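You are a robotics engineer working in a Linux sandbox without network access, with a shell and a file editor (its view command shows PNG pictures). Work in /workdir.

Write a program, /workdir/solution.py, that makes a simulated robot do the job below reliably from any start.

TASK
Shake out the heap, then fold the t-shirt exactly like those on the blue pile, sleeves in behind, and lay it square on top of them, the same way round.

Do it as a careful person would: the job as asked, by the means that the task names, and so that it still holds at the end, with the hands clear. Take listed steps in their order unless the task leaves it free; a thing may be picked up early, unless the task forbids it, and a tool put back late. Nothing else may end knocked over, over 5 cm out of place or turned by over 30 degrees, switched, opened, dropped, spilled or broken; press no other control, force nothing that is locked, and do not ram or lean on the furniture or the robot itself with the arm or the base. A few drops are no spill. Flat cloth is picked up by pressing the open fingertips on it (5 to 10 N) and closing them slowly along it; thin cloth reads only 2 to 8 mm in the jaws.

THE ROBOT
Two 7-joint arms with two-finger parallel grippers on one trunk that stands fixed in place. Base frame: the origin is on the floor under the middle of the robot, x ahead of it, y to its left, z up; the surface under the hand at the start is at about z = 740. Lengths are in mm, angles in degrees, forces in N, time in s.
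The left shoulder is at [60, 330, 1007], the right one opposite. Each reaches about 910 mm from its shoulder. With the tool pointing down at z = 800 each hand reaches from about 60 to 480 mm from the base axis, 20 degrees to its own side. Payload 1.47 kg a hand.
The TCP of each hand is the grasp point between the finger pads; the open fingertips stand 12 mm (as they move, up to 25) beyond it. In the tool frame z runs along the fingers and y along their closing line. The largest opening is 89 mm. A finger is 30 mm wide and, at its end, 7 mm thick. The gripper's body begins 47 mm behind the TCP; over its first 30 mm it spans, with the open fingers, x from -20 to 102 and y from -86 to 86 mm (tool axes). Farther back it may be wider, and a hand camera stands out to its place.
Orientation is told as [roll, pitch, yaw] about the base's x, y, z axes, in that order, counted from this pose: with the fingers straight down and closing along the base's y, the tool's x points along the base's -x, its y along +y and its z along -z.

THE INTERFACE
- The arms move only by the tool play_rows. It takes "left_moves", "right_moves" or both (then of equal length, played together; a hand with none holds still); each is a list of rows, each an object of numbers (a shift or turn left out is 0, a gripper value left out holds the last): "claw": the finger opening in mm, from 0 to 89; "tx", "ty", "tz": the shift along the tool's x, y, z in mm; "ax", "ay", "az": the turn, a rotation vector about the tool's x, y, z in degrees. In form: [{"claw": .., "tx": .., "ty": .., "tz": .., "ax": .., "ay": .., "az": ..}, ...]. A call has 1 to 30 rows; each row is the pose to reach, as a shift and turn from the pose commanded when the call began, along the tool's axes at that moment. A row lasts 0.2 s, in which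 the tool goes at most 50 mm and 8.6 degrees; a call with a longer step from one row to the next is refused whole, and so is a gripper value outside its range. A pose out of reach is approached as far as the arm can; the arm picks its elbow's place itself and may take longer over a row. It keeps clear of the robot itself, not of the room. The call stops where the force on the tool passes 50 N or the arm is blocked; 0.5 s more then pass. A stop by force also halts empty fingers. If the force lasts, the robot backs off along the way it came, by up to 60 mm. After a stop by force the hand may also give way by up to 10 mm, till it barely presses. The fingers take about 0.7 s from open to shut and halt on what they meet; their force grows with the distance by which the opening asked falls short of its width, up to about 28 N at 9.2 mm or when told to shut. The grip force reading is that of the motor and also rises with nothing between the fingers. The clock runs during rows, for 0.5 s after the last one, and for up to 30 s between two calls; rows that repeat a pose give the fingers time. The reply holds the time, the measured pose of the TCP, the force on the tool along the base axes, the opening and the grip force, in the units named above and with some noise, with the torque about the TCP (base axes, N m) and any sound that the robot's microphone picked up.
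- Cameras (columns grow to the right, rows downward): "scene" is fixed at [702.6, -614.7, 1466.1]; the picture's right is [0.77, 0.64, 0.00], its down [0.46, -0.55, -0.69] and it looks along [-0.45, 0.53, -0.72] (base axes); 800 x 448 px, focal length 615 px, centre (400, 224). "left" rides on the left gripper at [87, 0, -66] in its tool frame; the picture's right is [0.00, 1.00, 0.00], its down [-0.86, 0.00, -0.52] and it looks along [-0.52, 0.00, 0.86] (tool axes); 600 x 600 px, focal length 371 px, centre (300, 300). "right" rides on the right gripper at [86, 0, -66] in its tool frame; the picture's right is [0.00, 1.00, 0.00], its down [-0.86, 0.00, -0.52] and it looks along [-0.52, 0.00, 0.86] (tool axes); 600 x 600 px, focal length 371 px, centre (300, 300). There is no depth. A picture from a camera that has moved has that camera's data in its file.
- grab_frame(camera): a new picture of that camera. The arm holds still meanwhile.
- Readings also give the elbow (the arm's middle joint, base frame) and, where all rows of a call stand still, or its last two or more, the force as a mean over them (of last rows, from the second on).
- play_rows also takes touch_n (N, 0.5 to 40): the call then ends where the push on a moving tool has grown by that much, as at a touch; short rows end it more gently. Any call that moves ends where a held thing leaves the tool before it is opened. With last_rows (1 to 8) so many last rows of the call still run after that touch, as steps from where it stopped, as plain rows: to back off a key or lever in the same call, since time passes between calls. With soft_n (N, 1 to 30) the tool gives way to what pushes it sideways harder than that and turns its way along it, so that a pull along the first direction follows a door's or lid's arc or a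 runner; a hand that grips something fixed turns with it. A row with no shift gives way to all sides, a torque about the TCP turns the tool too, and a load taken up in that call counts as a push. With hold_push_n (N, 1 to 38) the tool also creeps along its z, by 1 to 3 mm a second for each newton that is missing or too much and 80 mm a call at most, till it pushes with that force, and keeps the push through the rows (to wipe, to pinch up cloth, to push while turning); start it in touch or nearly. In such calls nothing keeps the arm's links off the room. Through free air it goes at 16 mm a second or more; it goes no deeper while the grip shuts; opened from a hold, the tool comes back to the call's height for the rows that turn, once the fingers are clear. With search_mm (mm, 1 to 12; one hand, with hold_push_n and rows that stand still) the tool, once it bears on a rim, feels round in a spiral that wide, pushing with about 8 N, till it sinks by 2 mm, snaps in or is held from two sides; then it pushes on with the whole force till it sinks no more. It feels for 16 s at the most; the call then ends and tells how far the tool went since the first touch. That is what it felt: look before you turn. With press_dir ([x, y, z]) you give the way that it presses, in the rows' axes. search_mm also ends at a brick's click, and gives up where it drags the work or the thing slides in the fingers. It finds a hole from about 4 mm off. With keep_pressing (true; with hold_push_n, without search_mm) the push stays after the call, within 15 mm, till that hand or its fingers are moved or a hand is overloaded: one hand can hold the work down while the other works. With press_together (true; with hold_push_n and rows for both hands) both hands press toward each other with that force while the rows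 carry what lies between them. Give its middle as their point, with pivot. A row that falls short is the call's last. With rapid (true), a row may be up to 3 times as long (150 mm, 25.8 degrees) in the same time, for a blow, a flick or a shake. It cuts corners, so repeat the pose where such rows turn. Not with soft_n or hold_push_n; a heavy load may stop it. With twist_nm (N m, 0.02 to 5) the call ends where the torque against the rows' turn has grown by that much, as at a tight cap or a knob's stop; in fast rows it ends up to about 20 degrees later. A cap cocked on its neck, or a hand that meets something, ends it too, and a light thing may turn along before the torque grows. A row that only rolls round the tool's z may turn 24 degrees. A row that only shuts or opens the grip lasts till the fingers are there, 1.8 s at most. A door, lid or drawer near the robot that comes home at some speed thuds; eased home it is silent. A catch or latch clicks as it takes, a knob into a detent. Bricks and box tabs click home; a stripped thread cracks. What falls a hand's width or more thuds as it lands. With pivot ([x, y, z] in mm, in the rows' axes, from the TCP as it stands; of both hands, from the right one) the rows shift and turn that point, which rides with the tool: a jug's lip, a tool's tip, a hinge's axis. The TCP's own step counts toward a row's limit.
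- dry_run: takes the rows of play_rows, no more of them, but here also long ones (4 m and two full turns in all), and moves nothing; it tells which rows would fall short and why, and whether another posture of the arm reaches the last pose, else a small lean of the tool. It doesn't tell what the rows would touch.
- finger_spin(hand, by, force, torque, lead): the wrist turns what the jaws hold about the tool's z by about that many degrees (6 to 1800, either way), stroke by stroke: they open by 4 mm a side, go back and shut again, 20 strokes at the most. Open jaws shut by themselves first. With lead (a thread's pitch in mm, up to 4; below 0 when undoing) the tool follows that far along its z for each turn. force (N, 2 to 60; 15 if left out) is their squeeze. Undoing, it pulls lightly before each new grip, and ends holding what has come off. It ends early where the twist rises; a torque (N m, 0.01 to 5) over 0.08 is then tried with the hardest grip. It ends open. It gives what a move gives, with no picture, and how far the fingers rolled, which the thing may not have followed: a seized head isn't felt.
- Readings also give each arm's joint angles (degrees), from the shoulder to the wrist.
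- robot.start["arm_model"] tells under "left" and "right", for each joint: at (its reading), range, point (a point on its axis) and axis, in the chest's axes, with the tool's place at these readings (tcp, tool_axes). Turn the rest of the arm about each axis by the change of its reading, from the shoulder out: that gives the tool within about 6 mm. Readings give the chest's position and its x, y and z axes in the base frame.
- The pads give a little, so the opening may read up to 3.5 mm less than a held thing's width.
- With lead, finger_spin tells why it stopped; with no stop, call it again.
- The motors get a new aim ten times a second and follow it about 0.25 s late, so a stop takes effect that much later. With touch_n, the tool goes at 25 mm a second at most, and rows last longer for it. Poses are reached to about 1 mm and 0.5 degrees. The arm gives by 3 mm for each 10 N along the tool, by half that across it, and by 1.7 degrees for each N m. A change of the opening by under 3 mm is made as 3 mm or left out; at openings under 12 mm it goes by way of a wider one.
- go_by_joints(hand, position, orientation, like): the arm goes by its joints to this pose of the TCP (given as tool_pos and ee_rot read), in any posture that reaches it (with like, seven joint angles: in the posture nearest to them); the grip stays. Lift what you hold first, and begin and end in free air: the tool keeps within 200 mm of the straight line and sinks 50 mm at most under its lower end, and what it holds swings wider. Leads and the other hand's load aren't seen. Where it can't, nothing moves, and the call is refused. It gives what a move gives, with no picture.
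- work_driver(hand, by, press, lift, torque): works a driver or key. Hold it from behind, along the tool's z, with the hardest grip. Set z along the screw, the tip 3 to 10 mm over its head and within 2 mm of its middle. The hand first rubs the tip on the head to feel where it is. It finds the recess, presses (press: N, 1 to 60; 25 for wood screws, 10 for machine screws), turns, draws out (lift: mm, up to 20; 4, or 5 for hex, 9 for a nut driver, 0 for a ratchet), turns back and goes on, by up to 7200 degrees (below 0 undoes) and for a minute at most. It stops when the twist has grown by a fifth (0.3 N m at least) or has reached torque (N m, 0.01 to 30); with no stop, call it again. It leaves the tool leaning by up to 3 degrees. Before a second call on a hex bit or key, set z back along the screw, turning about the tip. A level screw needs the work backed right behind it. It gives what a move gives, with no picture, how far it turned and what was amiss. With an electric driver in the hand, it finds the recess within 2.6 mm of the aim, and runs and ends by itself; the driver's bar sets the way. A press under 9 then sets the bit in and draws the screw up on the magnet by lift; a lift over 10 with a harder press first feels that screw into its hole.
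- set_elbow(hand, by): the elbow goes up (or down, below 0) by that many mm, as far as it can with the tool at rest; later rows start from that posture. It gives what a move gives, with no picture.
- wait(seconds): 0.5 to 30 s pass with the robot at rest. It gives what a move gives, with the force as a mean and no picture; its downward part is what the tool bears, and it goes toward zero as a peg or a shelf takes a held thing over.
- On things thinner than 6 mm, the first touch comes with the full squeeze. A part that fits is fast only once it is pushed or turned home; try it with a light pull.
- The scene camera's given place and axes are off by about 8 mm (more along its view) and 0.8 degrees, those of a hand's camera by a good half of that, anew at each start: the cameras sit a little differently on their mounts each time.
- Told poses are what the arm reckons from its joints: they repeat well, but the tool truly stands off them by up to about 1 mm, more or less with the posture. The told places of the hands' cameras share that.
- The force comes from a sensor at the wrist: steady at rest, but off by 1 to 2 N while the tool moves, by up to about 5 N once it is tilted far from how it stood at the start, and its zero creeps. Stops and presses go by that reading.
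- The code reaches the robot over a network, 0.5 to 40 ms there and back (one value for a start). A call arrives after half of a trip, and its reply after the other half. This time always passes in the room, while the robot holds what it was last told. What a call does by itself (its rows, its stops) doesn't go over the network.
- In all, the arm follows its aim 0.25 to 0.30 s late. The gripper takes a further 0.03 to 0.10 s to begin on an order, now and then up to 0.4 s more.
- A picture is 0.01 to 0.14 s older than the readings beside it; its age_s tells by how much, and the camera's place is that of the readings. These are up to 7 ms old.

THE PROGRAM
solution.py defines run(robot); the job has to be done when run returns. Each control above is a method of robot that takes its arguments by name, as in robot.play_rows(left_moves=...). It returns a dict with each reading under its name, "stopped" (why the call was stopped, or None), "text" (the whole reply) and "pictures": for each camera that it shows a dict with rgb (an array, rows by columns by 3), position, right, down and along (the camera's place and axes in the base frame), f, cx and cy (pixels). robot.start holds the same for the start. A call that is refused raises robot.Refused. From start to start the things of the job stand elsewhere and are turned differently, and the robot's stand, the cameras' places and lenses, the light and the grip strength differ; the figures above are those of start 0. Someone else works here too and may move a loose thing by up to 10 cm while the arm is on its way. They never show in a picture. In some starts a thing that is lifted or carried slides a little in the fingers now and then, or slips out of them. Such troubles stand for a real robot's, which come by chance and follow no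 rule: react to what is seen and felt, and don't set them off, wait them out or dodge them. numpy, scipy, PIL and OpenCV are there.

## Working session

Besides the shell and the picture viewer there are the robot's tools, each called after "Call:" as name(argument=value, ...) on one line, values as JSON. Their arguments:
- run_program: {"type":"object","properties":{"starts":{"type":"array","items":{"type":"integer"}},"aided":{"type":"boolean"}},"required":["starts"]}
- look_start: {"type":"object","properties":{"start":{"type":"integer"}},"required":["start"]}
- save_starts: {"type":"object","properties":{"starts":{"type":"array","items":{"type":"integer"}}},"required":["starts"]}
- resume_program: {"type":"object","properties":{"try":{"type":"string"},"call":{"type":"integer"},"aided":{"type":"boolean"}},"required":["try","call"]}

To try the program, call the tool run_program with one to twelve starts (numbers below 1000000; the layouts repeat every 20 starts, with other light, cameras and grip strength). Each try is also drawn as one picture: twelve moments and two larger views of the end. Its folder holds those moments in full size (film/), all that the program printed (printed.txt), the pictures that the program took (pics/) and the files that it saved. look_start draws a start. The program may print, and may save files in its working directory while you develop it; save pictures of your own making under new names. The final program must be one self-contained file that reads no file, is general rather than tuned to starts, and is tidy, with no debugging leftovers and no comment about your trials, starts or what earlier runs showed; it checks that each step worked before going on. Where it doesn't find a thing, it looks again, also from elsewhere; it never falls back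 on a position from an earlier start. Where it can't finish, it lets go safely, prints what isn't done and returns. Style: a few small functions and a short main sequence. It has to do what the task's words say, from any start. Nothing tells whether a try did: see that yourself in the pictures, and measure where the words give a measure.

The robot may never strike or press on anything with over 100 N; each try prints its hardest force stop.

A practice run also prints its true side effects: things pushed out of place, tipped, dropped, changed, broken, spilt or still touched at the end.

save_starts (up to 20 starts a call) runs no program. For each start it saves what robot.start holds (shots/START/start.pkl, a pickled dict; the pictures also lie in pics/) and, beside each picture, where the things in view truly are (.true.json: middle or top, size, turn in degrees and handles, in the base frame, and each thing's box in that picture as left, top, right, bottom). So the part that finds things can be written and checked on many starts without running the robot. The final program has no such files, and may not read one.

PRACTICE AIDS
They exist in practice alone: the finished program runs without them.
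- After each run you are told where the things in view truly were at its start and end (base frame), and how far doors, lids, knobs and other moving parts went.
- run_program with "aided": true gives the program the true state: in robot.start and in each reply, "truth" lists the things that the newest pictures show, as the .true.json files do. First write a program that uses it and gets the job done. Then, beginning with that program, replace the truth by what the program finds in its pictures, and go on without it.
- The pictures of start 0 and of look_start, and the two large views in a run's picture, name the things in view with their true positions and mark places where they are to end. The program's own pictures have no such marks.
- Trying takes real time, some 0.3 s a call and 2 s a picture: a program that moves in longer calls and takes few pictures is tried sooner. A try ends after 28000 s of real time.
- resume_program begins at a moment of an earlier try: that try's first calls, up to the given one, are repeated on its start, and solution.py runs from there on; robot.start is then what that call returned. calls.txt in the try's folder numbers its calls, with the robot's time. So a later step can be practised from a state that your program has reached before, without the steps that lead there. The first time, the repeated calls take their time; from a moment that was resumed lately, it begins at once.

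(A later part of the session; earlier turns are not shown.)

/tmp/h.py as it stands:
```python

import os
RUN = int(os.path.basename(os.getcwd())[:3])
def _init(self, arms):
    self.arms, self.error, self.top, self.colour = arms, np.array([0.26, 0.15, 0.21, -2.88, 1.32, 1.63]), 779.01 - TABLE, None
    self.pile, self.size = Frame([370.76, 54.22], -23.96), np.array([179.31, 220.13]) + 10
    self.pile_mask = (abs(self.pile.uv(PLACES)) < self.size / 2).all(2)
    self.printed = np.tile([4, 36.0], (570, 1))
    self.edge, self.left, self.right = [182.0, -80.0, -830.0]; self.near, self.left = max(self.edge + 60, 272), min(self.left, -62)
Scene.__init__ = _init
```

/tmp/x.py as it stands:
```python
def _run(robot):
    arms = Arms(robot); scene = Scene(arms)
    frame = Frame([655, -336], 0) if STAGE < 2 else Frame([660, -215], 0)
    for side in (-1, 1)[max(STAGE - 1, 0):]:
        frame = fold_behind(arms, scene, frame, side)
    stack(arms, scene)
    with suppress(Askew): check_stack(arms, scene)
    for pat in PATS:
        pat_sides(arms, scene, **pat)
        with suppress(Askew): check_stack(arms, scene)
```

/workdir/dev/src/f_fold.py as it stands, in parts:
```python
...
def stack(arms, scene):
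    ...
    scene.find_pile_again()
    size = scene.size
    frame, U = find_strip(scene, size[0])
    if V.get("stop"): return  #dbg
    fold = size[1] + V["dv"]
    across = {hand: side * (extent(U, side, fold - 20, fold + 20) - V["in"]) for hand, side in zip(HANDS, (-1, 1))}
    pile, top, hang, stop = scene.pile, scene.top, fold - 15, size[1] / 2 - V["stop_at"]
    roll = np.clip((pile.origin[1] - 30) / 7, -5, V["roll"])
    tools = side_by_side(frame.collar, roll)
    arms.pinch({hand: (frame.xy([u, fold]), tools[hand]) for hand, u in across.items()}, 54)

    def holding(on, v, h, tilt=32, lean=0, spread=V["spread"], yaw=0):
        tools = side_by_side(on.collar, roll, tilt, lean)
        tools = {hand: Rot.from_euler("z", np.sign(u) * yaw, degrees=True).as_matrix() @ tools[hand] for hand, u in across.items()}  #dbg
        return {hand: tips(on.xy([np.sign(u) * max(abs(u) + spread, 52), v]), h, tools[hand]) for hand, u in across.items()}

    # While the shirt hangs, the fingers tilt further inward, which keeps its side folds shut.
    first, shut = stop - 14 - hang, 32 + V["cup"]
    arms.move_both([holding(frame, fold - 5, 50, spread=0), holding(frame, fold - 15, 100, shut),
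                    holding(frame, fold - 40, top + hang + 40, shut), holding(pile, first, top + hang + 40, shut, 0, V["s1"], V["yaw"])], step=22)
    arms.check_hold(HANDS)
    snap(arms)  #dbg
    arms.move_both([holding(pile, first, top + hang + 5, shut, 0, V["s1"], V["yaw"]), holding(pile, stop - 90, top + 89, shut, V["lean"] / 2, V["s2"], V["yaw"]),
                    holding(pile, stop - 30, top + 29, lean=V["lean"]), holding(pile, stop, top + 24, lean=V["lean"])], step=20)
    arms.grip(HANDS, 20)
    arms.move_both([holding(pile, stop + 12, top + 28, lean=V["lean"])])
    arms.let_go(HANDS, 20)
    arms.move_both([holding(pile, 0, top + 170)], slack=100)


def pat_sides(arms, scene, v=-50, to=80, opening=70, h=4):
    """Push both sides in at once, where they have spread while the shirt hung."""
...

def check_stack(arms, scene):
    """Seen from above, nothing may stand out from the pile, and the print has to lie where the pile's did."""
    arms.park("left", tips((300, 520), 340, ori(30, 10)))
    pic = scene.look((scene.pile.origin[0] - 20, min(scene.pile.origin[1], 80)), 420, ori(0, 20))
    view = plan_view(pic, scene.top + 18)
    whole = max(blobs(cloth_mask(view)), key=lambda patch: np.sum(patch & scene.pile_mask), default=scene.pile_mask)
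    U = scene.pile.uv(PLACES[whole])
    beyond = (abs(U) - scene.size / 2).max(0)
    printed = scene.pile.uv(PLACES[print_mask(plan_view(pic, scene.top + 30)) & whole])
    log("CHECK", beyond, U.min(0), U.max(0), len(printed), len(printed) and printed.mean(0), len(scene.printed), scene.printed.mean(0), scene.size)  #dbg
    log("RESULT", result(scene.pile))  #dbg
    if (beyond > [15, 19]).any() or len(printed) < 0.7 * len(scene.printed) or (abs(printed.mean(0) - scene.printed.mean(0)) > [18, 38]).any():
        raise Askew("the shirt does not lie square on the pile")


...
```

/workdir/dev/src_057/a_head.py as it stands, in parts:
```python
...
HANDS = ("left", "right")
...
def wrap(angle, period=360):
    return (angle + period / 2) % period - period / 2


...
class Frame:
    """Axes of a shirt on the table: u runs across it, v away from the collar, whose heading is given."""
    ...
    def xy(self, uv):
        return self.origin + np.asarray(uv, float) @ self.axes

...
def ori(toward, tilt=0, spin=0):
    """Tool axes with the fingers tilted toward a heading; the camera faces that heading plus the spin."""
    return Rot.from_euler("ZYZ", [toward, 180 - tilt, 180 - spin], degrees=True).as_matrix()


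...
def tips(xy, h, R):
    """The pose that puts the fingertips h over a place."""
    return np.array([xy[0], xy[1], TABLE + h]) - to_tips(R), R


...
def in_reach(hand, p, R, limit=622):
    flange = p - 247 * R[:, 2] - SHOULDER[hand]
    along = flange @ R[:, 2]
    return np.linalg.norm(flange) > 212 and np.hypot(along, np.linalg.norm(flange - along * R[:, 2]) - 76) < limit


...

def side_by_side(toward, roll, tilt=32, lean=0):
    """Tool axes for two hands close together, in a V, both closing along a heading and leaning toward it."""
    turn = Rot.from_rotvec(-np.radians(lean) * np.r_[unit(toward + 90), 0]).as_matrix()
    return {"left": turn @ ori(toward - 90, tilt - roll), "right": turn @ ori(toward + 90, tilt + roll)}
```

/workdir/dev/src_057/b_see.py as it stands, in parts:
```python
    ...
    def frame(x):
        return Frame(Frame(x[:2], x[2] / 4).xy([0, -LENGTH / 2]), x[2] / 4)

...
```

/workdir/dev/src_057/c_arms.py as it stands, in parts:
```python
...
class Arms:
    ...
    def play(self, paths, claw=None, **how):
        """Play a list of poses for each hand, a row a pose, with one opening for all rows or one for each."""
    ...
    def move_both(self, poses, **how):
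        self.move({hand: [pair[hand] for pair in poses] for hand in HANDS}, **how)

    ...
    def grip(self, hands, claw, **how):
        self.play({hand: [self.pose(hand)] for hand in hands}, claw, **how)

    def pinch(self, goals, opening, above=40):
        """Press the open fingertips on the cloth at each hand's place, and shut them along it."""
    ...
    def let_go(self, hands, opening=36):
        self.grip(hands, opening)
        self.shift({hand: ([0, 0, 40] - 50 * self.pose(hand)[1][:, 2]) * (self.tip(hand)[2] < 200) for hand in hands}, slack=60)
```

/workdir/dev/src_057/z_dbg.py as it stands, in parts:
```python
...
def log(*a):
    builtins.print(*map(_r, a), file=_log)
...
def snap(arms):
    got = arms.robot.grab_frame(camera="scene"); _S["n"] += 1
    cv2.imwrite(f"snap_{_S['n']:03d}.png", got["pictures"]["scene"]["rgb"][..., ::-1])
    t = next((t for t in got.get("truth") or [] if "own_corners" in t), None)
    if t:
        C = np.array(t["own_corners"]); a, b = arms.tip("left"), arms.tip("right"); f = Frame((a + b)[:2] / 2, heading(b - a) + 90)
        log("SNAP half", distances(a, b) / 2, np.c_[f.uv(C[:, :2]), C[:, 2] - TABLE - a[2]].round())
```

View /tmp/m.png

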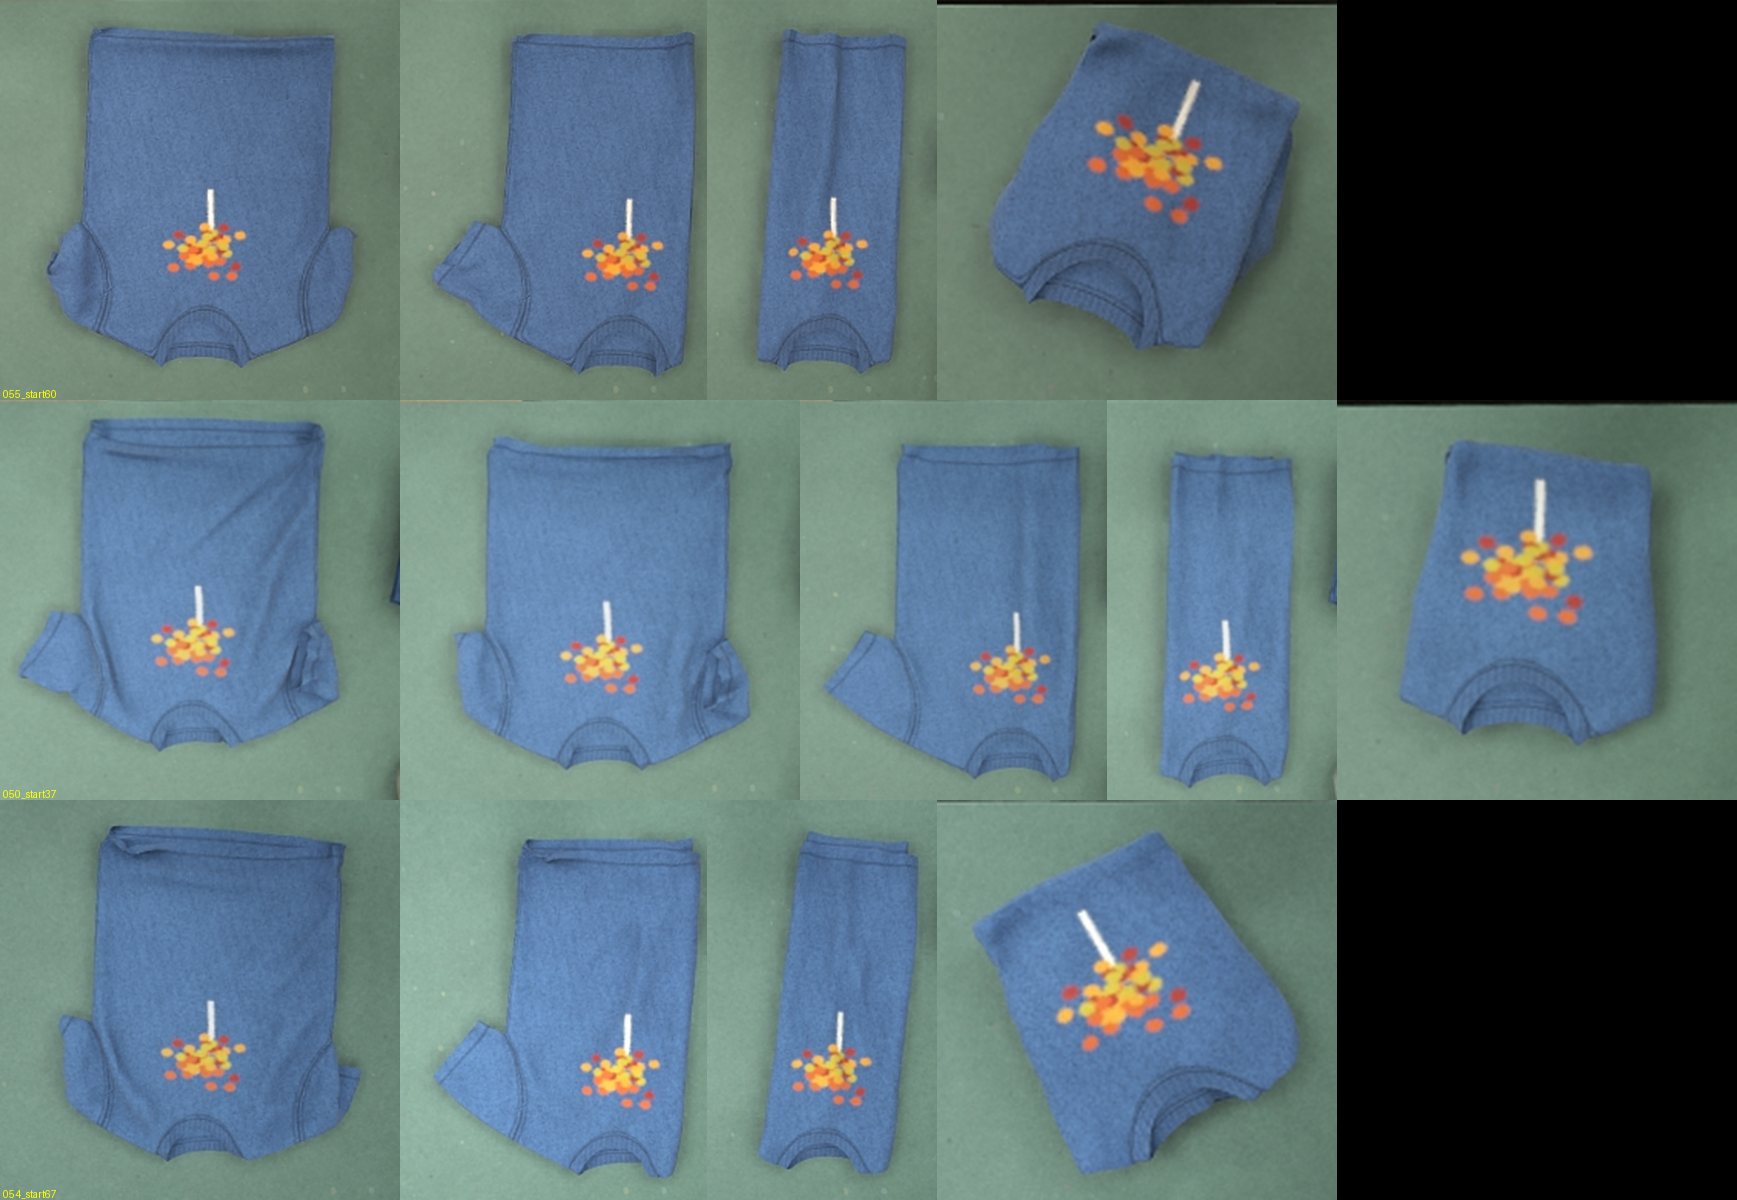

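```bash
cd /workdir; cp dev/src_057/f_fold.py dev/src/f_fold.py; python3 - <<'E'
p='dev/src/a_head.py'; s=open(p).read()
s=s.replace('''def side_by_side(toward, roll, tilt=32, lean=0):''','''def side_by_side(toward, roll, tilt, lean=0):''')
s=s.replace('''ori(toward - 90, tilt - roll), "right": turn @ ori(toward + 90, tilt + roll)}''','''ori(toward - 90, tilt - roll, V["spin"]), "right": turn @ ori(toward + 90, tilt + roll, V["spin"])}''')
open(p,'w').write(s)
p='dev/src/f_fold.py'; s=open(p).read()
s=s.replace('side_by_side(frame.collar, roll)','side_by_side(frame.collar, roll, V["tilt"])')
s=s.replace('tilt=32, lean=0, spread','tilt=V["tilt"], lean=0, spread').replace('32 + V["cup"]','V["tilt"] + V["cup"]')
s=s.replace('''    arms.pinch({hand: (frame.xy([u, fold]), tools[hand]) for hand, u in across.items()}, 54)''','''    arms.pinch({hand: (frame.xy([u, fold]), tools[hand]) for hand, u in across.items()}, V["bite"])''')
open(p,'w').write(s)
E
cat > /tmp/v.py <<'E'
STEPS, ATTEMPTS = 14, 1
V = dict(open=32, H=(150, 115), loss=5, slope=1, lines=((18, 22), (18, 17)), dv=8, stop_at=16, cup=17, roll=15, inset=12, lean=-8, spread=8, spin=180, tilt=8, bite=54); V["in"] = 32
E
cat > /tmp/s.py <<'E'
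STAGE=3
PATS=[]
V.update({61: {}, 62: {"in": 42, "cup": 10, "spread": 5}}[RUN]); log(V)
E
python3 dev/build.py /tmp/v.py /tmp/h.py /tmp/x.py /tmp/s.py; cat dev/layouts.py | head -40; cat dev/kin.py | head -60
```

```text
815 lines
import json,glob,numpy as np
for s in range(20):
    T={}
    for f in glob.glob(f'shots/{s}/pics/*.true.json'):
        for t in json.load(open(f))['things']:
            T[(t['name'],round(t['centre'][2]/10) if 'centre' in t else 0)]=t
    out=[];P=[]
    for (n,z),t in T.items():
        if n.startswith('folded'):
            a=np.radians(t['yaw']); c=np.array(t['centre'][:2])
            for i in(-1,1):
                for j in(-1,1): P.append(c+i*94.5*np.array([np.cos(a),np.sin(a)])+j*114.5*np.array([-np.sin(a),np.cos(a)]))
            if z>=77: out.append(f"pile {c} {t['yaw']+90:.0f}")
        elif n.startswith('blue painting'): out.append(f"heap {t['centre'][:2]}")
        else: out.append(f"{n[:10]} {t['centre'][:2]}")
    P=np.array(P)
    print(s,'rightmost',P[P[:,1].argmin()].round() if len(P) else None,*sorted(out))
import pickle, numpy as np
from scipy.spatial.transform import Rotation as Rot
from scipy.optimize import least_squares
S=pickle.load(open('/workdir/shots/0/start.pkl','rb'))
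M=S['arm_model']; CH=np.array([0,0,1007.])
def rod(a,t):
    K=np.array([[0,-a[2],a[1]],[a[2],0,-a[0]],[-a[1],a[0],0]])
    return np.eye(3)+np.sin(t)*K+(1-np.cos(t))*K@K
def fk(h,q,full=False):
    m=M[h]; R=np.eye(3); t=np.zeros(3); pts=[];axs=[]
    for i in range(7):
        a=np.array(m['axis'][i]); a/=np.linalg.norm(a); p=np.array(m['point'][i])
        pts.append(R@p+t+CH); axs.append(R@a)
        Ri=rod(a,np.radians(q[i]-m['at'][i]))
        t=t+R@(p-Ri@p); R=R@Ri
    P=R@np.array(m['tcp'])+t+CH; T=R@np.array(m['tool_axes']).T
    return (P,T,np.array(pts),np.array(axs)) if full else (P,T)
def ik(h,p,R,q0,it=80):
    rg=np.array(M[h]['range']); q=np.array(q0,float)
    for k in range(it):
        P,T,pts,axs=fk(h,q,True)
        e=np.r_[p-P,200*Rot.from_matrix(R@T.T).as_rotvec()]
        if np.linalg.norm(e)<0.3: break
        J=np.r_[np.cross(axs,P-pts).T,200*axs.T]
        e*=min(1,80/np.linalg.norm(e))
        dq=np.degrees(J.T@np.linalg.solve(J@J.T+100*np.eye(6),e))
        lim=((q+dq<rg[:,0])|(q+dq>rg[:,1]))
        if lim.any():
            J[:,lim]=0; dq=np.degrees(J.T@np.linalg.solve(J@J.T+100*np.eye(6),e))
        q=np.clip(q+dq,rg[:,0],rg[:,1])
    P,T=fk(h,q)
    return q,np.linalg.norm(np.r_[p-P,200*Rot.from_matrix(R@T.T).as_rotvec()])
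def ori(az,tilt=0,spin=0):
    """fingers lean by tilt from straight down toward azimuth az; camera on the az side at spin 0"""
    return Rot.from_euler('ZYZ',[az,180-tilt,180-spin],degrees=True).as_matrix()
def seed(h,p):
    sh=np.array([60,330 if h=='left' else -330]); az=np.degrees(np.arctan2(p[1]-sh[1],p[0]-sh[0]))
    return [-az if h=='left' else az,10,0,90,0,80,0],az
if __name__=='__main__':
    print(ori(0).round(2), ori(0,90).round(2))
    for h in ('left','right'):
        P,T=fk(h,[0,10,0,90,0,80,0]); print(h,P,T.round(2))
    for tilt in (0,15,30,45,60,90):
        out=[]
        for z in (750,850,1000,1150,1300,1400,1500):
            ok=[r for r in range(150,1000,20) if ik('right',np.array([60+r,-330,z]),ori(0,tilt),[0,10,0,90,0,80,0])[1]<1]
            out.append((z,min(ok),max(ok)) if ok else (z,None))
        print(tilt,out)
```

Call:
resume_program(try="055_start60", call=199, aided=true)

```text
start 60: the program ran to its end; ended at 498 s after 25 calls; force stops 0; side effects: none; picture: runs/061_start60/film.png
truly, at the start (base frame, mm): blue painting t-shirt middle [512.0, -259.0, 772.0], its own corners (two of the hem, then the upper outer ends) [[591.0, -254.0, 741.0], [519.0, -263.0, 741.0], [463.0, -161.0, 741.0], [567.0, -336.0, 741.0]], the middle of its top edge [428.0, -237.0, 745.0], 21% lying open; folded painting t-shirt middle [370.0, 54.0, 771.0], turned -113.0 degrees; folded painting t-shirt middle [379.0, 58.0, 750.0], turned -116.0 degrees
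truly, at the end (base frame, mm): blue painting t-shirt middle [339.0, 65.0, 797.0], its own corners (two of the hem, then the upper outer ends) [[405.0, 71.0, 783.0], [370.0, 6.0, 794.0], [391.0, 26.0, 783.0], [388.0, 67.0, 796.0]], the middle of its top edge [455.0, 23.0, 783.0], 30% lying open; folded painting t-shirt middle [370.0, 54.0, 771.0], turned -113.0 degrees; folded painting t-shirt middle [379.0, 58.0, 750.0], turned -116.0 degrees
```

```bash
cd /workdir; cut -c1-260 runs/061_start60/log.txt | tail -n +9;  O=-s python3 dev/show4.py 061_start60
```

```text
#6 look [[[240.0, -168.0, 742.0], [251.0, -211.0, 744.0], [578.0, -266.0, 741.0], [548.0, -244.0, 745.0]], [660.0, -216.0, 742.0], 0.49, 769.0]
box [670.42, -211.88] -2.56 [177.64, 438.19] [0.83, 150.18] [[88, 89], [87, 87], [87, 84], [88, 83], [87, 80], [87, 78], [86, 73]] neck [5.0, 10.0]
#7 [7s 453]  claw54  | r [430, -252, 80] F[0.2, -0.4, -0.6] w54.0 g0 j[-42, -10, 51, 146, 30, 42, 78]
#8 [9s 457]  claw54  | l [434, -145, 80] F[0.0, 0.4, 0.1] w53.5 g0 j[56, 31, -6, 96, 8, 50, 133]
#9 [10s 459]   | l [435, -147, 41] F[-0.2, 0.2, 0.0] w53.5 g0 j[56, 35, -6, 97, 8, 45, 133] | r [431, -252, 40] F[-0.2, -0.3, -0.3] w54.0 g0 j[-44, 0, 53, 148, 22, 32, 83]
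#10 [15s 461] touch_n stopped in row 2 (left hand): touch; the commanded pose now li | l [435, -147, 2] F[0.0, 0.1, 2.0] w54.0 g1 j[56, 39, -5, 97, 9, 42, 132]
#11 [25s 464] hold_push_n press_dir claw[40, 26, 0]  | l [437, -147, 5] F[0.0, -0.5, 7.5] w7.6 g22 j[56, 39, -5, 97, 10, 41, 132]
#12 [37s 466] touch_n stopped in row 2 (right hand): touch; the commanded pose now l | r [431, -251, 2] F[-0.3, -0.4, 1.9] w54.0 g0 j[-41, 10, 48, 149, 10, 23, 90]
#13 [74s 473] hold_push_n press_dir claw[40, 26, 0]  | r [432, -251, 4] F[-0.1, -0.6, 7.3] w8.4 g8 j[-40, 9, 48, 150, 11, 22, 90]
#14 [78s 474]  claw0  | l [437, -148, 7] F[-0.3, -0.1, 3.6] w7.1 g19 j[56, 39, -5, 97, 10, 41, 132] | r [432, -251, 4] F[-0.1, -0.6, 7.2] w8.4 g8 j[-40, 9, 48, 150, 11, 22, 90]
#15 [107s 479]   | l [522, 55, 300] F[-2.0, -2.6, -0.3] w6.7 g18 j[27, 11, -5, 89, 22, 82, 84] | r [471, -55, 301] F[1.0, 2.3, -0.3] w7.6 g5 j[-44, -30, 58, 120, 53, 67, 110]
SNAP half 60.44 [[-15.0, 46.0, -162.0], [29.0, 37.0, -157.0], [22.0, 26.0, -158.0], [-12.0, 23.0, -125.0]]
#17 [135s 484]   | l [309, 154, 63] F[-1.5, -4.6, 0.3] w6.7 g18 j[29, -12, 4, 154, 9, 46, 91] | r [259, 42, 63] F[2.4, 4.1, -0.4] w7.1 g4 j[-33, -40, 90, 140, 70, 52, 124]
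#18 [149s 487]  claw20  | l [308, 153, 63] F[-0.4, -0.4, 0.0] w19.5 g0 j[29, -12, 4, 154, 9, 45, 91] | r [259, 43, 63] F[0.3, -0.2, -0.5] w20.4 g0 j[-32, -40, 90, 140, 70, 52, 124]
#19 [156s 488]   | l [296, 161, 66] F[0.1, -0.3, -0.2] w19.5 g0 j[29, -15, 4, 156, 9, 46, 92] | r [245, 44, 65] F[0.3, -0.2, -0.4] w20.4 g0 j[-30, -40, 88, 141, 69, 54, 126]
#20 [161s 488]  claw20  | l [296, 161, 66] F[0.0, -0.2, -0.4] w19.5 g0 j[29, -15, 4, 156, 9, 46, 92] | r [245, 44, 65] F[0.3, -0.2, -0.4] w20.4 g0 j[-30, -40, 88, 141, 69, 54, 126]
#21 [168s 489]   | l [303, 161, 155] F[-0.9, -1.5, -0.2] w19.5 g0 j[28, -25, 4, 148, 7, 65, 93] | r [247, 32, 153] F[1.0, 0.9, -0.9] w20.4 g0 j[-19, -43, 68, 138, 58, 66, 132]
#22 [177s 491]   | l [397, 112, 209] F[-0.2, -0.1, -0.1] w19.5 g0 j[26, -13, 4, 130, 6, 64, 93] | r [347, 2, 209] F[0.2, -0.4, -0.6] w20.4 g0 j[-31, -39, 66, 129, 47, 66, 128]
#23 [180s 494]  claw89  | l [299, 520, 338] F[0.1, -0.2, -0.3] w88.4 g0 j[16, -53, -32, 130, -29, 88, 22]
#24 [182s 498]  claw89  | r [350, 56, 421] F[-0.6, -0.3, -0.6] w88.8 g0 j[-23, -19, 68, 91, 3, 82, 47]
#25 look [[[405.0, 71.0, 783.0], [370.0, 6.0, 794.0], [391.0, 26.0, 783.0], [388.0, 67.0, 796.0]], [455.0, 23.0, 783.0], 0.3, 847.0]
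CHECK [12.05, 21.65] [-96.25, -105.44] [107.17, 136.55] 576 [7.97, 50.63] 568 [3.42, 37.98] [190.25, 229.81]
RESULT {'corners': [[81.0, 139.0], [106.0, -67.0], [-93.0, -73.0], [-92.0, 119.0]], 'neck': [-5.0, -90.0], 'own': [[-29.0, -26.0], [44.0, -19.0], [18.0, -30.0], [-19.0, -11.0]], 'top': 847.0, 'est': [[-1.0, -0.0], -1]}
```

View /tmp/m.png

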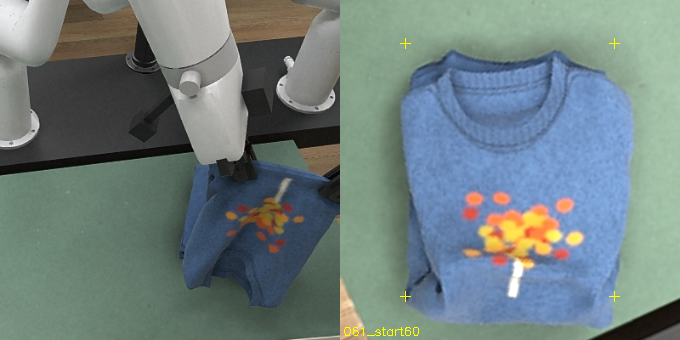

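```bash
cd /workdir; python3 -c "
from PIL import Image
import glob
print(sorted(glob.glob('runs/061_start60/film/*')))
im=Image.open(sorted(glob.glob('runs/061_start60/film/*'))[-1]); print(im.size)"
```

```text
['runs/061_start60/film/00_441s.png', 'runs/061_start60/film/01_441s.png', 'runs/061_start60/film/02_466s.png', 'runs/061_start60/film/03_466s.png', 'runs/061_start60/film/04_466s.png', 'runs/061_start60/film/05_466s.png', 'runs/061_start60/film/06_479s.png', 'runs/061_start60/film/07_479s.png', 'runs/061_start60/film/08_479s.png', 'runs/061_start60/film/09_479s.png', 'runs/061_start60/film/10_498s.png', 'runs/061_start60/film/11_498s.png']
(640, 400)
```

View /workdir/runs/061_start60/film.png

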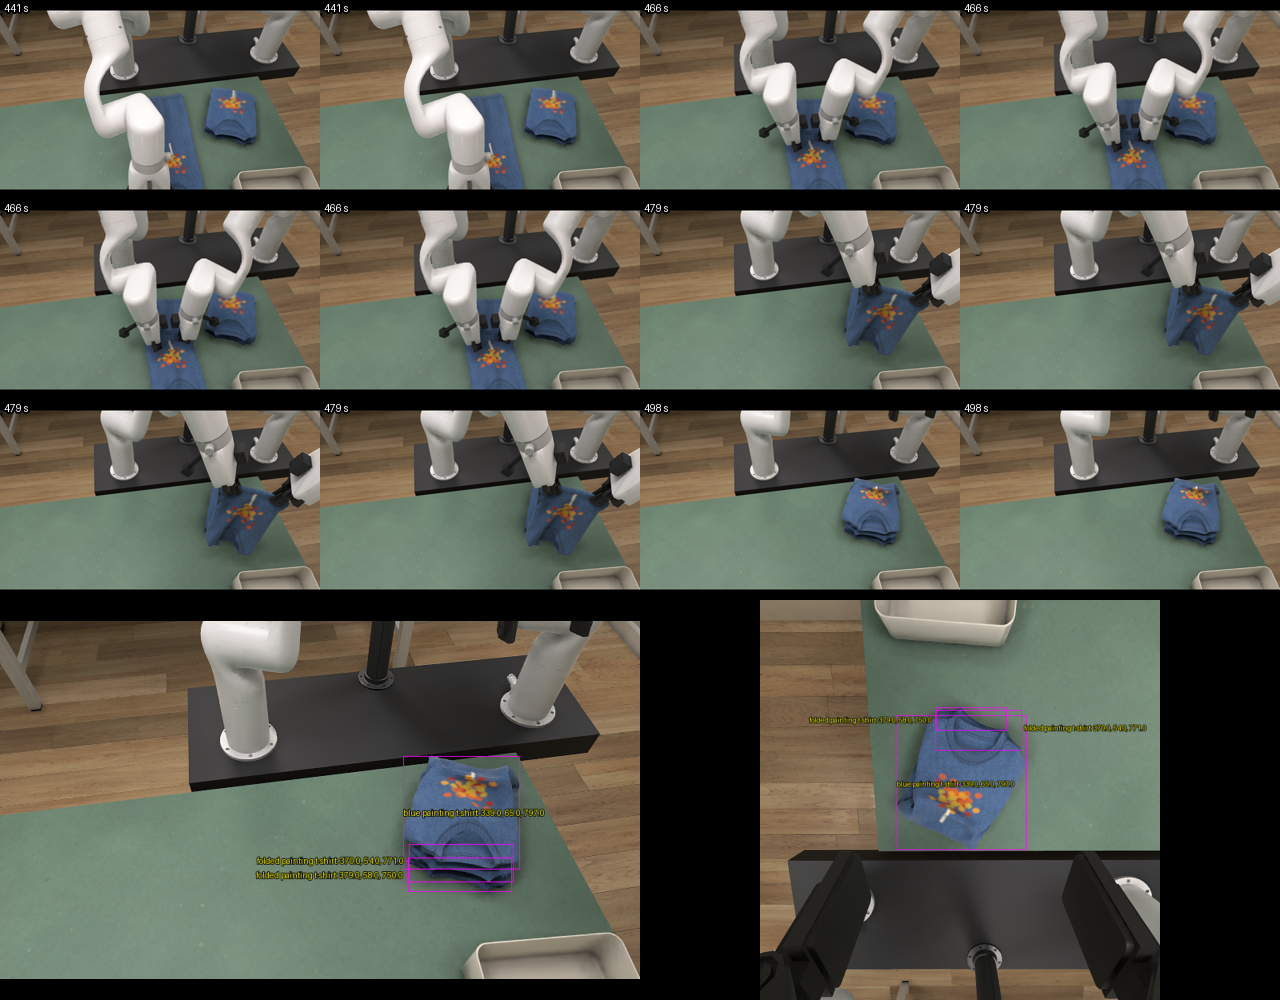

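```bash
cd /workdir; python3 - <<'E'
p='dev/src/f_fold.py'; s=open(p).read()
old=s[s.index('    arms.grip(HANDS, 20)\n    arms.move_both([holding(pile, stop + 12'):s.index('def check_stack')]
new='''    snap(arms)  #dbg
    # The far fingers stay against the fold as the hands open, and tip it over.
    away = [holding(pile, stop + dv, top + h, lean=V["lean"], spread=0) for dv, h in V["away"]]
    arms.play({hand: [pair[hand] for pair in away] for hand in HANDS}, V["claws"])
    snap(arms)  #dbg
    arms.let_go(HANDS, V["claws"][-1])
    arms.move_both([holding(pile, 0, top + 170)], slack=100)


'''
s=s.replace(old,new)
s=s.replace('holding(pile, stop - 30, top + 29, lean=V["lean"]), holding(pile, stop, top + 24, lean=V["lean"])','holding(pile, stop - 30, top + 29, lean=V["lean"], spread=2), holding(pile, stop, top + V["low"], lean=V["lean"], spread=2)')
open(p,'w').write(s)
E
cat > /tmp/v.py <<'E'
STEPS, ATTEMPTS = 14, 1
V = dict(open=32, H=(150, 115), loss=5, slope=1, lines=((18, 22), (18, 17)), dv=8, stop_at=22, cup=12, roll=15, inset=12, lean=0, spread=5, spin=180, tilt=8, bite=54, low=22,
    away=[(0, 22), (0, 22), (8, 23), (18, 25), (30, 28), (38, 34)], claws=[20, 25, 35, 45, 50, 50]); V["in"] = 32
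E
cat > /tmp/s.py <<'E'
STAGE=3
PATS=[]
V.update({62: {}, 63: dict(lean=18, cup=4)}[RUN]); log(V)
E
python3 dev/build.py /tmp/v.py /tmp/h.py /tmp/x.py /tmp/s.py
python3 dev/layouts.py > /tmp/lay.txt; cat > /tmp/t5.py <<'E'
import re,sys
src=open('/workdir/dev/src/a_head.py').read(); V=dict(spin=180); exec(src)
for l in open('/tmp/lay.txt'):
    m=re.search(r'pile \[\s*(-?[\d.]+)\s+(-?[\d.]+)\s*\] (-?\d+)',l)
    if not m: print(l[:40]); continue
    x,y,c=map(float,m.groups()); f=Frame([x,y],wrap(c))
    def ok(v,h,roll,tilt,lean,hands=HANDS):
        T=side_by_side(f.collar,roll,tilt,lean)
        return all(in_reach(hd,*tips(f.xy([u,v]),h,T[hd]),630) for hd,u in zip(HANDS,(-58,58)) if hd in hands)
    rolls=[r for r in range(-10,31,5) if ok(-140,304,r,20,0)]
    roll=np.clip((y-30)/7,-5,15)
    leans=[a for a in range(-20,41,4) if ok(130,70,roll,8,a)]
    far=[a for a in range(-20,41,4) if ok(-140,304,roll,20,a)]
    print(l.split()[0],x,y,round(f.collar),'rolls',rolls[:1],rolls[-1:],'roll',round(roll),'leans',leans[:1],leans[-1:],'far leans',far[:1])
E
python3 /tmp/t5.py
```

```text
819 lines
0 370.0 54.0 -23 rolls [-10] [30] roll 3 leans [-20] [12] far leans [-16]
1 422.0 51.0 -19 rolls [-10] [30] roll 3 leans [-20] [20] far leans [-8]
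2 400.0 73.0 8 rolls [-10] [30] roll 6 leans [-20] [40] far leans [-16]
3 371.0 -23.0 15 rolls [-10] [30] roll -5 leans [-20] [20] far leans [-20]
4 431.0 165.0 -14 rolls [-10] [30] roll 15 leans [-20] [12] far leans [-16]
5 437.0 121.0 14 rolls [10] [30] roll 13 leans [-20] [40] far leans [0]
6 351.0 76.0 7 rolls [-10] [30] roll 7 leans [-20] [40] far leans [-20]
7 379.0 36.0 29 rolls [-10] [30] roll 1 leans [-20] [28] far leans [-4]
8 347.0 98.0 1 rolls [-10] [30] roll 10 leans [-20] [12] far leans [-20]
9 392.0 62.0 27 rolls [-10] [30] roll 5 leans [-20] [32] far leans [-4]
10 406.0 41.0 20 rolls [-10] [30] roll 2 leans [-20] [36] far leans [-4]
11 481.0 62.0 13 rolls [15] [30] roll 5 leans [-20] [40] far leans [4]
12 345.0 48.0 1 rolls [-10] [30] roll 3 leans [-20] [28] far leans [-20]
13 468.0 146.0 6 rolls [10] [30] roll 15 leans [-20] [40] far leans [0]
14 397.0 115.0 -21 rolls [-10] [30] roll 12 leans [-20] [12] far leans [-16]
15 398.0 49.0 7 rolls [-10] [30] roll 3 leans [-20] [40] far leans [-16]
16 392.0 6.0 -14 rolls [-10] [30] roll -3 leans [-20] [24] far leans [-16]
17 372.0 12.0 -7 rolls [-10] [30] roll -3 leans [-20] [24] far leans [-20]
18 430.0 110.0 12 rolls [0] [30] roll 11 leans [-20] [40] far leans [-4]
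19 436.0 58.0 -15 rolls [-10] [30] roll 4 leans [-20] [24] far leans [-8]
```

Call:
resume_program(try="055_start60", call=199, aided=true)

```text
start 60: the program ran to its end; ended at 492 s after 25 calls; force stops 0; side effects: none; picture: runs/062_start60/film.png
truly, at the start (base frame, mm): blue painting t-shirt middle [512.0, -259.0, 772.0], its own corners (two of the hem, then the upper outer ends) [[591.0, -254.0, 741.0], [519.0, -263.0, 741.0], [463.0, -161.0, 741.0], [567.0, -336.0, 741.0]], the middle of its top edge [428.0, -237.0, 745.0], 21% lying open; folded painting t-shirt middle [370.0, 54.0, 771.0], turned -113.0 degrees; folded painting t-shirt middle [379.0, 58.0, 750.0], turned -116.0 degrees
truly, at the end (base frame, mm): blue painting t-shirt middle [357.0, 59.0, 798.0], its own corners (two of the hem, then the upper outer ends) [[420.0, 65.0, 788.0], [368.0, 16.0, 793.0], [400.0, 28.0, 783.0], [396.0, 57.0, 791.0]], the middle of its top edge [473.0, 2.0, 783.0], 29% lying open; folded painting t-shirt middle [370.0, 54.0, 771.0], turned -113.0 degrees; folded painting t-shirt middle [379.0, 58.0, 750.0], turned -116.0 degrees
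```

Call:
resume_program(try="055_start60", call=199, aided=true)

```text
start 60: the program ran to its end; ended at 493 s after 25 calls; force stops 0; side effects: none; picture: runs/063_start60/film.png
truly, at the start (base frame, mm): blue painting t-shirt middle [512.0, -259.0, 772.0], its own corners (two of the hem, then the upper outer ends) [[591.0, -254.0, 741.0], [519.0, -263.0, 741.0], [463.0, -161.0, 741.0], [567.0, -336.0, 741.0]], the middle of its top edge [428.0, -237.0, 745.0], 21% lying open; folded painting t-shirt middle [370.0, 54.0, 771.0], turned -113.0 degrees; folded painting t-shirt middle [379.0, 58.0, 750.0], turned -116.0 degrees
truly, at the end (base frame, mm): blue painting t-shirt middle [361.0, 54.0, 797.0], its own corners (two of the hem, then the upper outer ends) [[443.0, 60.0, 785.0], [400.0, -9.0, 795.0], [412.0, 36.0, 783.0], [399.0, 56.0, 800.0]], the middle of its top edge [473.0, -2.0, 782.0], 30% lying open; folded painting t-shirt middle [370.0, 54.0, 771.0], turned -113.0 degrees; folded painting t-shirt middle [379.0, 58.0, 750.0], turned -116.0 degrees
```

```bash
cd /workdir; for r in 062 063; do cut -c1-260 runs/${r}_start60/log.txt | tail -n +14; done;  O=-s python3 dev/show4.py 062_start60 063_start60
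```

```text
#10 [17s 461] touch_n stopped in row 2 (left hand): touch; the commanded pose now li | l [436, -145, 3] F[0.2, 0.2, 1.5] w54.0 g0 j[56, 39, -5, 98, 10, 40, 132]
#11 [28s 464] hold_push_n press_dir claw[40, 26, 0]  | l [436, -146, 5] F[0.6, -0.2, 7.5] w7.6 g21 j[56, 38, -5, 98, 10, 40, 132]
#12 [41s 466] touch_n stopped in row 2 (right hand): touch; the commanded pose now l | r [431, -251, 3] F[-0.5, 0.0, 1.0] w54.0 g0 j[-41, 10, 49, 149, 10, 23, 91]
#13 [56s 468] hold_push_n press_dir claw[40, 26, 0]  | r [432, -252, 4] F[-1.0, -0.4, 7.5] w6.7 g20 j[-41, 10, 49, 149, 11, 23, 90]
#14 [83s 474]   | l [527, 52, 300] F[-0.8, -1.3, -0.4] w6.7 g18 j[30, 12, -7, 87, 18, 82, 87] | r [478, -55, 299] F[0.5, 1.1, -0.9] w6.3 g19 j[-46, -25, 62, 115, 44, 66, 116]
SNAP half 58.84 [[-22.0, 40.0, -167.0], [24.0, 35.0, -158.0], [16.0, 22.0, -160.0], [-10.0, 24.0, -126.0]]
#16 [112s 479]   | l [309, 146, 63] F[0.1, 0.1, 0.6] w6.7 g18 j[32, -17, 4, 160, 9, 36, 94] | r [265, 45, 61] F[0.2, -0.5, 0.4] w6.3 g19 j[-30, -40, 92, 141, 65, 44, 130]
SNAP half 54.73 [[-25.0, -133.0, -13.0], [40.0, -102.0, -8.0], [17.0, -130.0, -19.0], [-8.0, -114.0, -11.0]]
#18 [122s 481]  claw[20, 25, 35, 45, 50, 50]  | l [274, 160, 73] F[0.1, 0.0, -0.2] w49.6 g0 j[34, -27, 2, 166, 8, 41, 96] | r [231, 61, 73] F[-0.3, 0.0, -0.5] w49.6 g0 j[-22, -42, 89, 141, 64, 46, 136]
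SNAP half 53.91 [[-26.0, -171.0, -25.0], [40.0, -144.0, -20.0], [16.0, -168.0, -30.0], [-9.0, -153.0, -22.0]]
#20 [126s 482]  claw50  | l [275, 160, 73] F[0.1, -0.1, 0.0] w49.6 g0 j[34, -27, 2, 166, 8, 41, 96] | r [231, 61, 73] F[0.0, -0.3, -0.6] w49.6 g0 j[-22, -42, 89, 140, 64, 47, 136]
#21 [130s 483]   | l [276, 163, 162] F[0.0, -0.4, 0.3] w49.6 g0 j[32, -39, 2, 157, 7, 61, 97] | r [226, 52, 162] F[0.5, -0.6, -0.4] w49.6 g0 j[-11, -46, 69, 138, 53, 60, 141]
#22 [131s 485]   | l [396, 110, 209] F[-0.1, -0.1, 0.0] w49.6 g0 j[30, -13, 1, 130, 5, 63, 95] | r [347, 5, 210] F[0.0, -0.3, -0.6] w49.6 g0 j[-27, -35, 65, 129, 42, 63, 132]
#23 [133s 488]  claw89  | l [299, 521, 338] F[0.2, 0.2, -0.4] w88.8 g0 j[20, -55, -33, 130, -31, 90, 24]
#24 [134s 492]  claw89  | r [353, 54, 420] F[0.0, -0.8, -0.6] w88.4 g0 j[-17, -14, 66, 90, -2, 83, 50]
#25 look [[[420.0, 65.0, 788.0], [368.0, 16.0, 793.0], [400.0, 28.0, 783.0], [396.0, 57.0, 791.0]], [473.0, 2.0, 783.0], 0.29, 825.0]
CHECK [7.27, 11.17] [-90.43, -120.89] [102.2, 126.18] 665 [1.91, 22.88] 568 [2.95, 37.67] [189.86, 230.01]
RESULT {'corners': [[82.0, 108.0], [91.0, -107.0], [-81.0, -111.0], [-87.0, 109.0]], 'neck': [8.0, -115.0], 'own': [[-30.0, -42.0], [36.0, -13.0], [12.0, -38.0], [-13.0, -23.0]], 'top': 825.0, 'est': [[-1.0, -1.0], -1]}
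#10 [16s 461] touch_n stopped in row 2 (left hand): touch; the commanded pose now li | l [435, -146, 3] F[0.1, -0.2, 1.5] w54.0 g0 j[56, 39, -6, 97, 10, 41, 132]
#11 [27s 464] hold_push_n press_dir claw[40, 26, 0]  | l [436, -147, 5] F[0.2, -0.2, 7.3] w7.6 g21 j[56, 39, -5, 98, 10, 41, 132]
#12 [39s 466] touch_n stopped in row 2 (right hand): touch; the commanded pose now l | r [431, -252, 2] F[-0.4, -0.3, 1.8] w54.0 g0 j[-40, 10, 48, 150, 11, 22, 90]
#13 [51s 468] hold_push_n press_dir claw[40, 26, 0]  | r [432, -251, 4] F[-0.1, -0.4, 6.8] w6.7 g22 j[-40, 9, 48, 149, 11, 23, 90]
#14 [80s 474]   | l [527, 50, 301] F[-1.1, -2.1, -0.3] w6.7 g17 j[35, 13, -9, 85, 10, 82, 91] | r [477, -55, 300] F[0.8, 1.3, -0.8] w6.3 g21 j[-47, -18, 68, 109, 30, 68, 126]
SNAP half 58.46 [[-33.0, 18.0, -175.0], [34.0, 18.0, -164.0], [17.0, 33.0, -161.0], [-3.0, 28.0, -132.0]]
#16 [112s 479]   | l [310, 143, 61] F[-0.5, -1.9, 0.0] w6.7 g18 j[36, -27, 4, 177, 7, 12, 98] | r [265, 42, 61] F[0.8, 0.7, -0.7] w6.3 g21 j[-21, -48, 95, 143, 54, 35, 146]
SNAP half 55.65 [[-33.0, -155.0, -15.0], [47.0, -143.0, -5.0], [0.0, -137.0, -18.0], [-11.0, -115.0, -1.0]]
#18 [124s 482]  claw[20, 25, 35, 45, 50, 50]  | l [273, 159, 72] F[-0.1, 0.0, 0.0] w50.0 g0 j[56, -47, -33, 181, -45, 28, 132] | r [230, 61, 73] F[-0.4, -0.7, -0.9] w49.6 g0 j[-16, -50, 93, 141, 51, 40, 152]
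SNAP half 53.31 [[-31.0, -195.0, -27.0], [50.0, -183.0, -17.0], [4.0, -176.0, -29.0], [-10.0, -156.0, -12.0]]
#20 [126s 482]  claw50  | l [273, 159, 72] F[0.1, 0.1, -0.3] w50.0 g0 j[56, -47, -33, 181, -45, 29, 131] | r [230, 61, 73] F[-0.2, -0.3, -0.7] w49.6 g0 j[-16, -50, 93, 141, 51, 40, 152]
#21 [127s 483]   | l [260, 169, 160] F[0.0, 0.0, 0.3] w50.0 g0 j[62, -72, -24, 175, -31, 59, 128] | r [213, 58, 159] F[-0.2, -0.9, -0.9] w49.6 g0 j[-5, -53, 75, 138, 42, 54, 156]
#22 [129s 486]   | l [395, 110, 208] F[0.3, 0.2, 0.1] w50.0 g0 j[84, -21, -48, 130, -13, 64, 110] | r [347, 4, 210] F[0.0, -0.4, -0.5] w49.6 g0 j[-22, -30, 62, 130, 37, 59, 135]
#23 [132s 489]  claw89  | l [301, 519, 341] F[0.2, 0.1, -0.3] w88.8 g0 j[56, -76, -36, 125, -50, 114, 48]
#24 [135s 493]  claw89  | r [352, 55, 420] F[0.2, -0.6, -0.7] w88.4 g0 j[-10, -11, 62, 90, -6, 83, 53]
#25 look [[[443.0, 60.0, 785.0], [400.0, -9.0, 795.0], [412.0, 36.0, 783.0], [399.0, 56.0, 800.0]], [473.0, -2.0, 782.0], 0.3, 820.0]
CHECK [11.04, 6.98] [-90.87, -122.04] [105.9, 119.61] 610 [5.04, 22.95] 566 [2.87, 38.2] [189.72, 230.13]
RESULT {'corners': [[85.0, 106.0], [95.0, -103.0], [-86.0, -108.0], [-86.0, 106.0]], 'neck': [11.0, -117.0], 'own': [[-34.0, -65.0], [46.0, -52.0], [0.0, -46.0], [-13.0, -26.0]], 'top': 820.0, 'est': [[-1.0, -1.0], -1]}
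```

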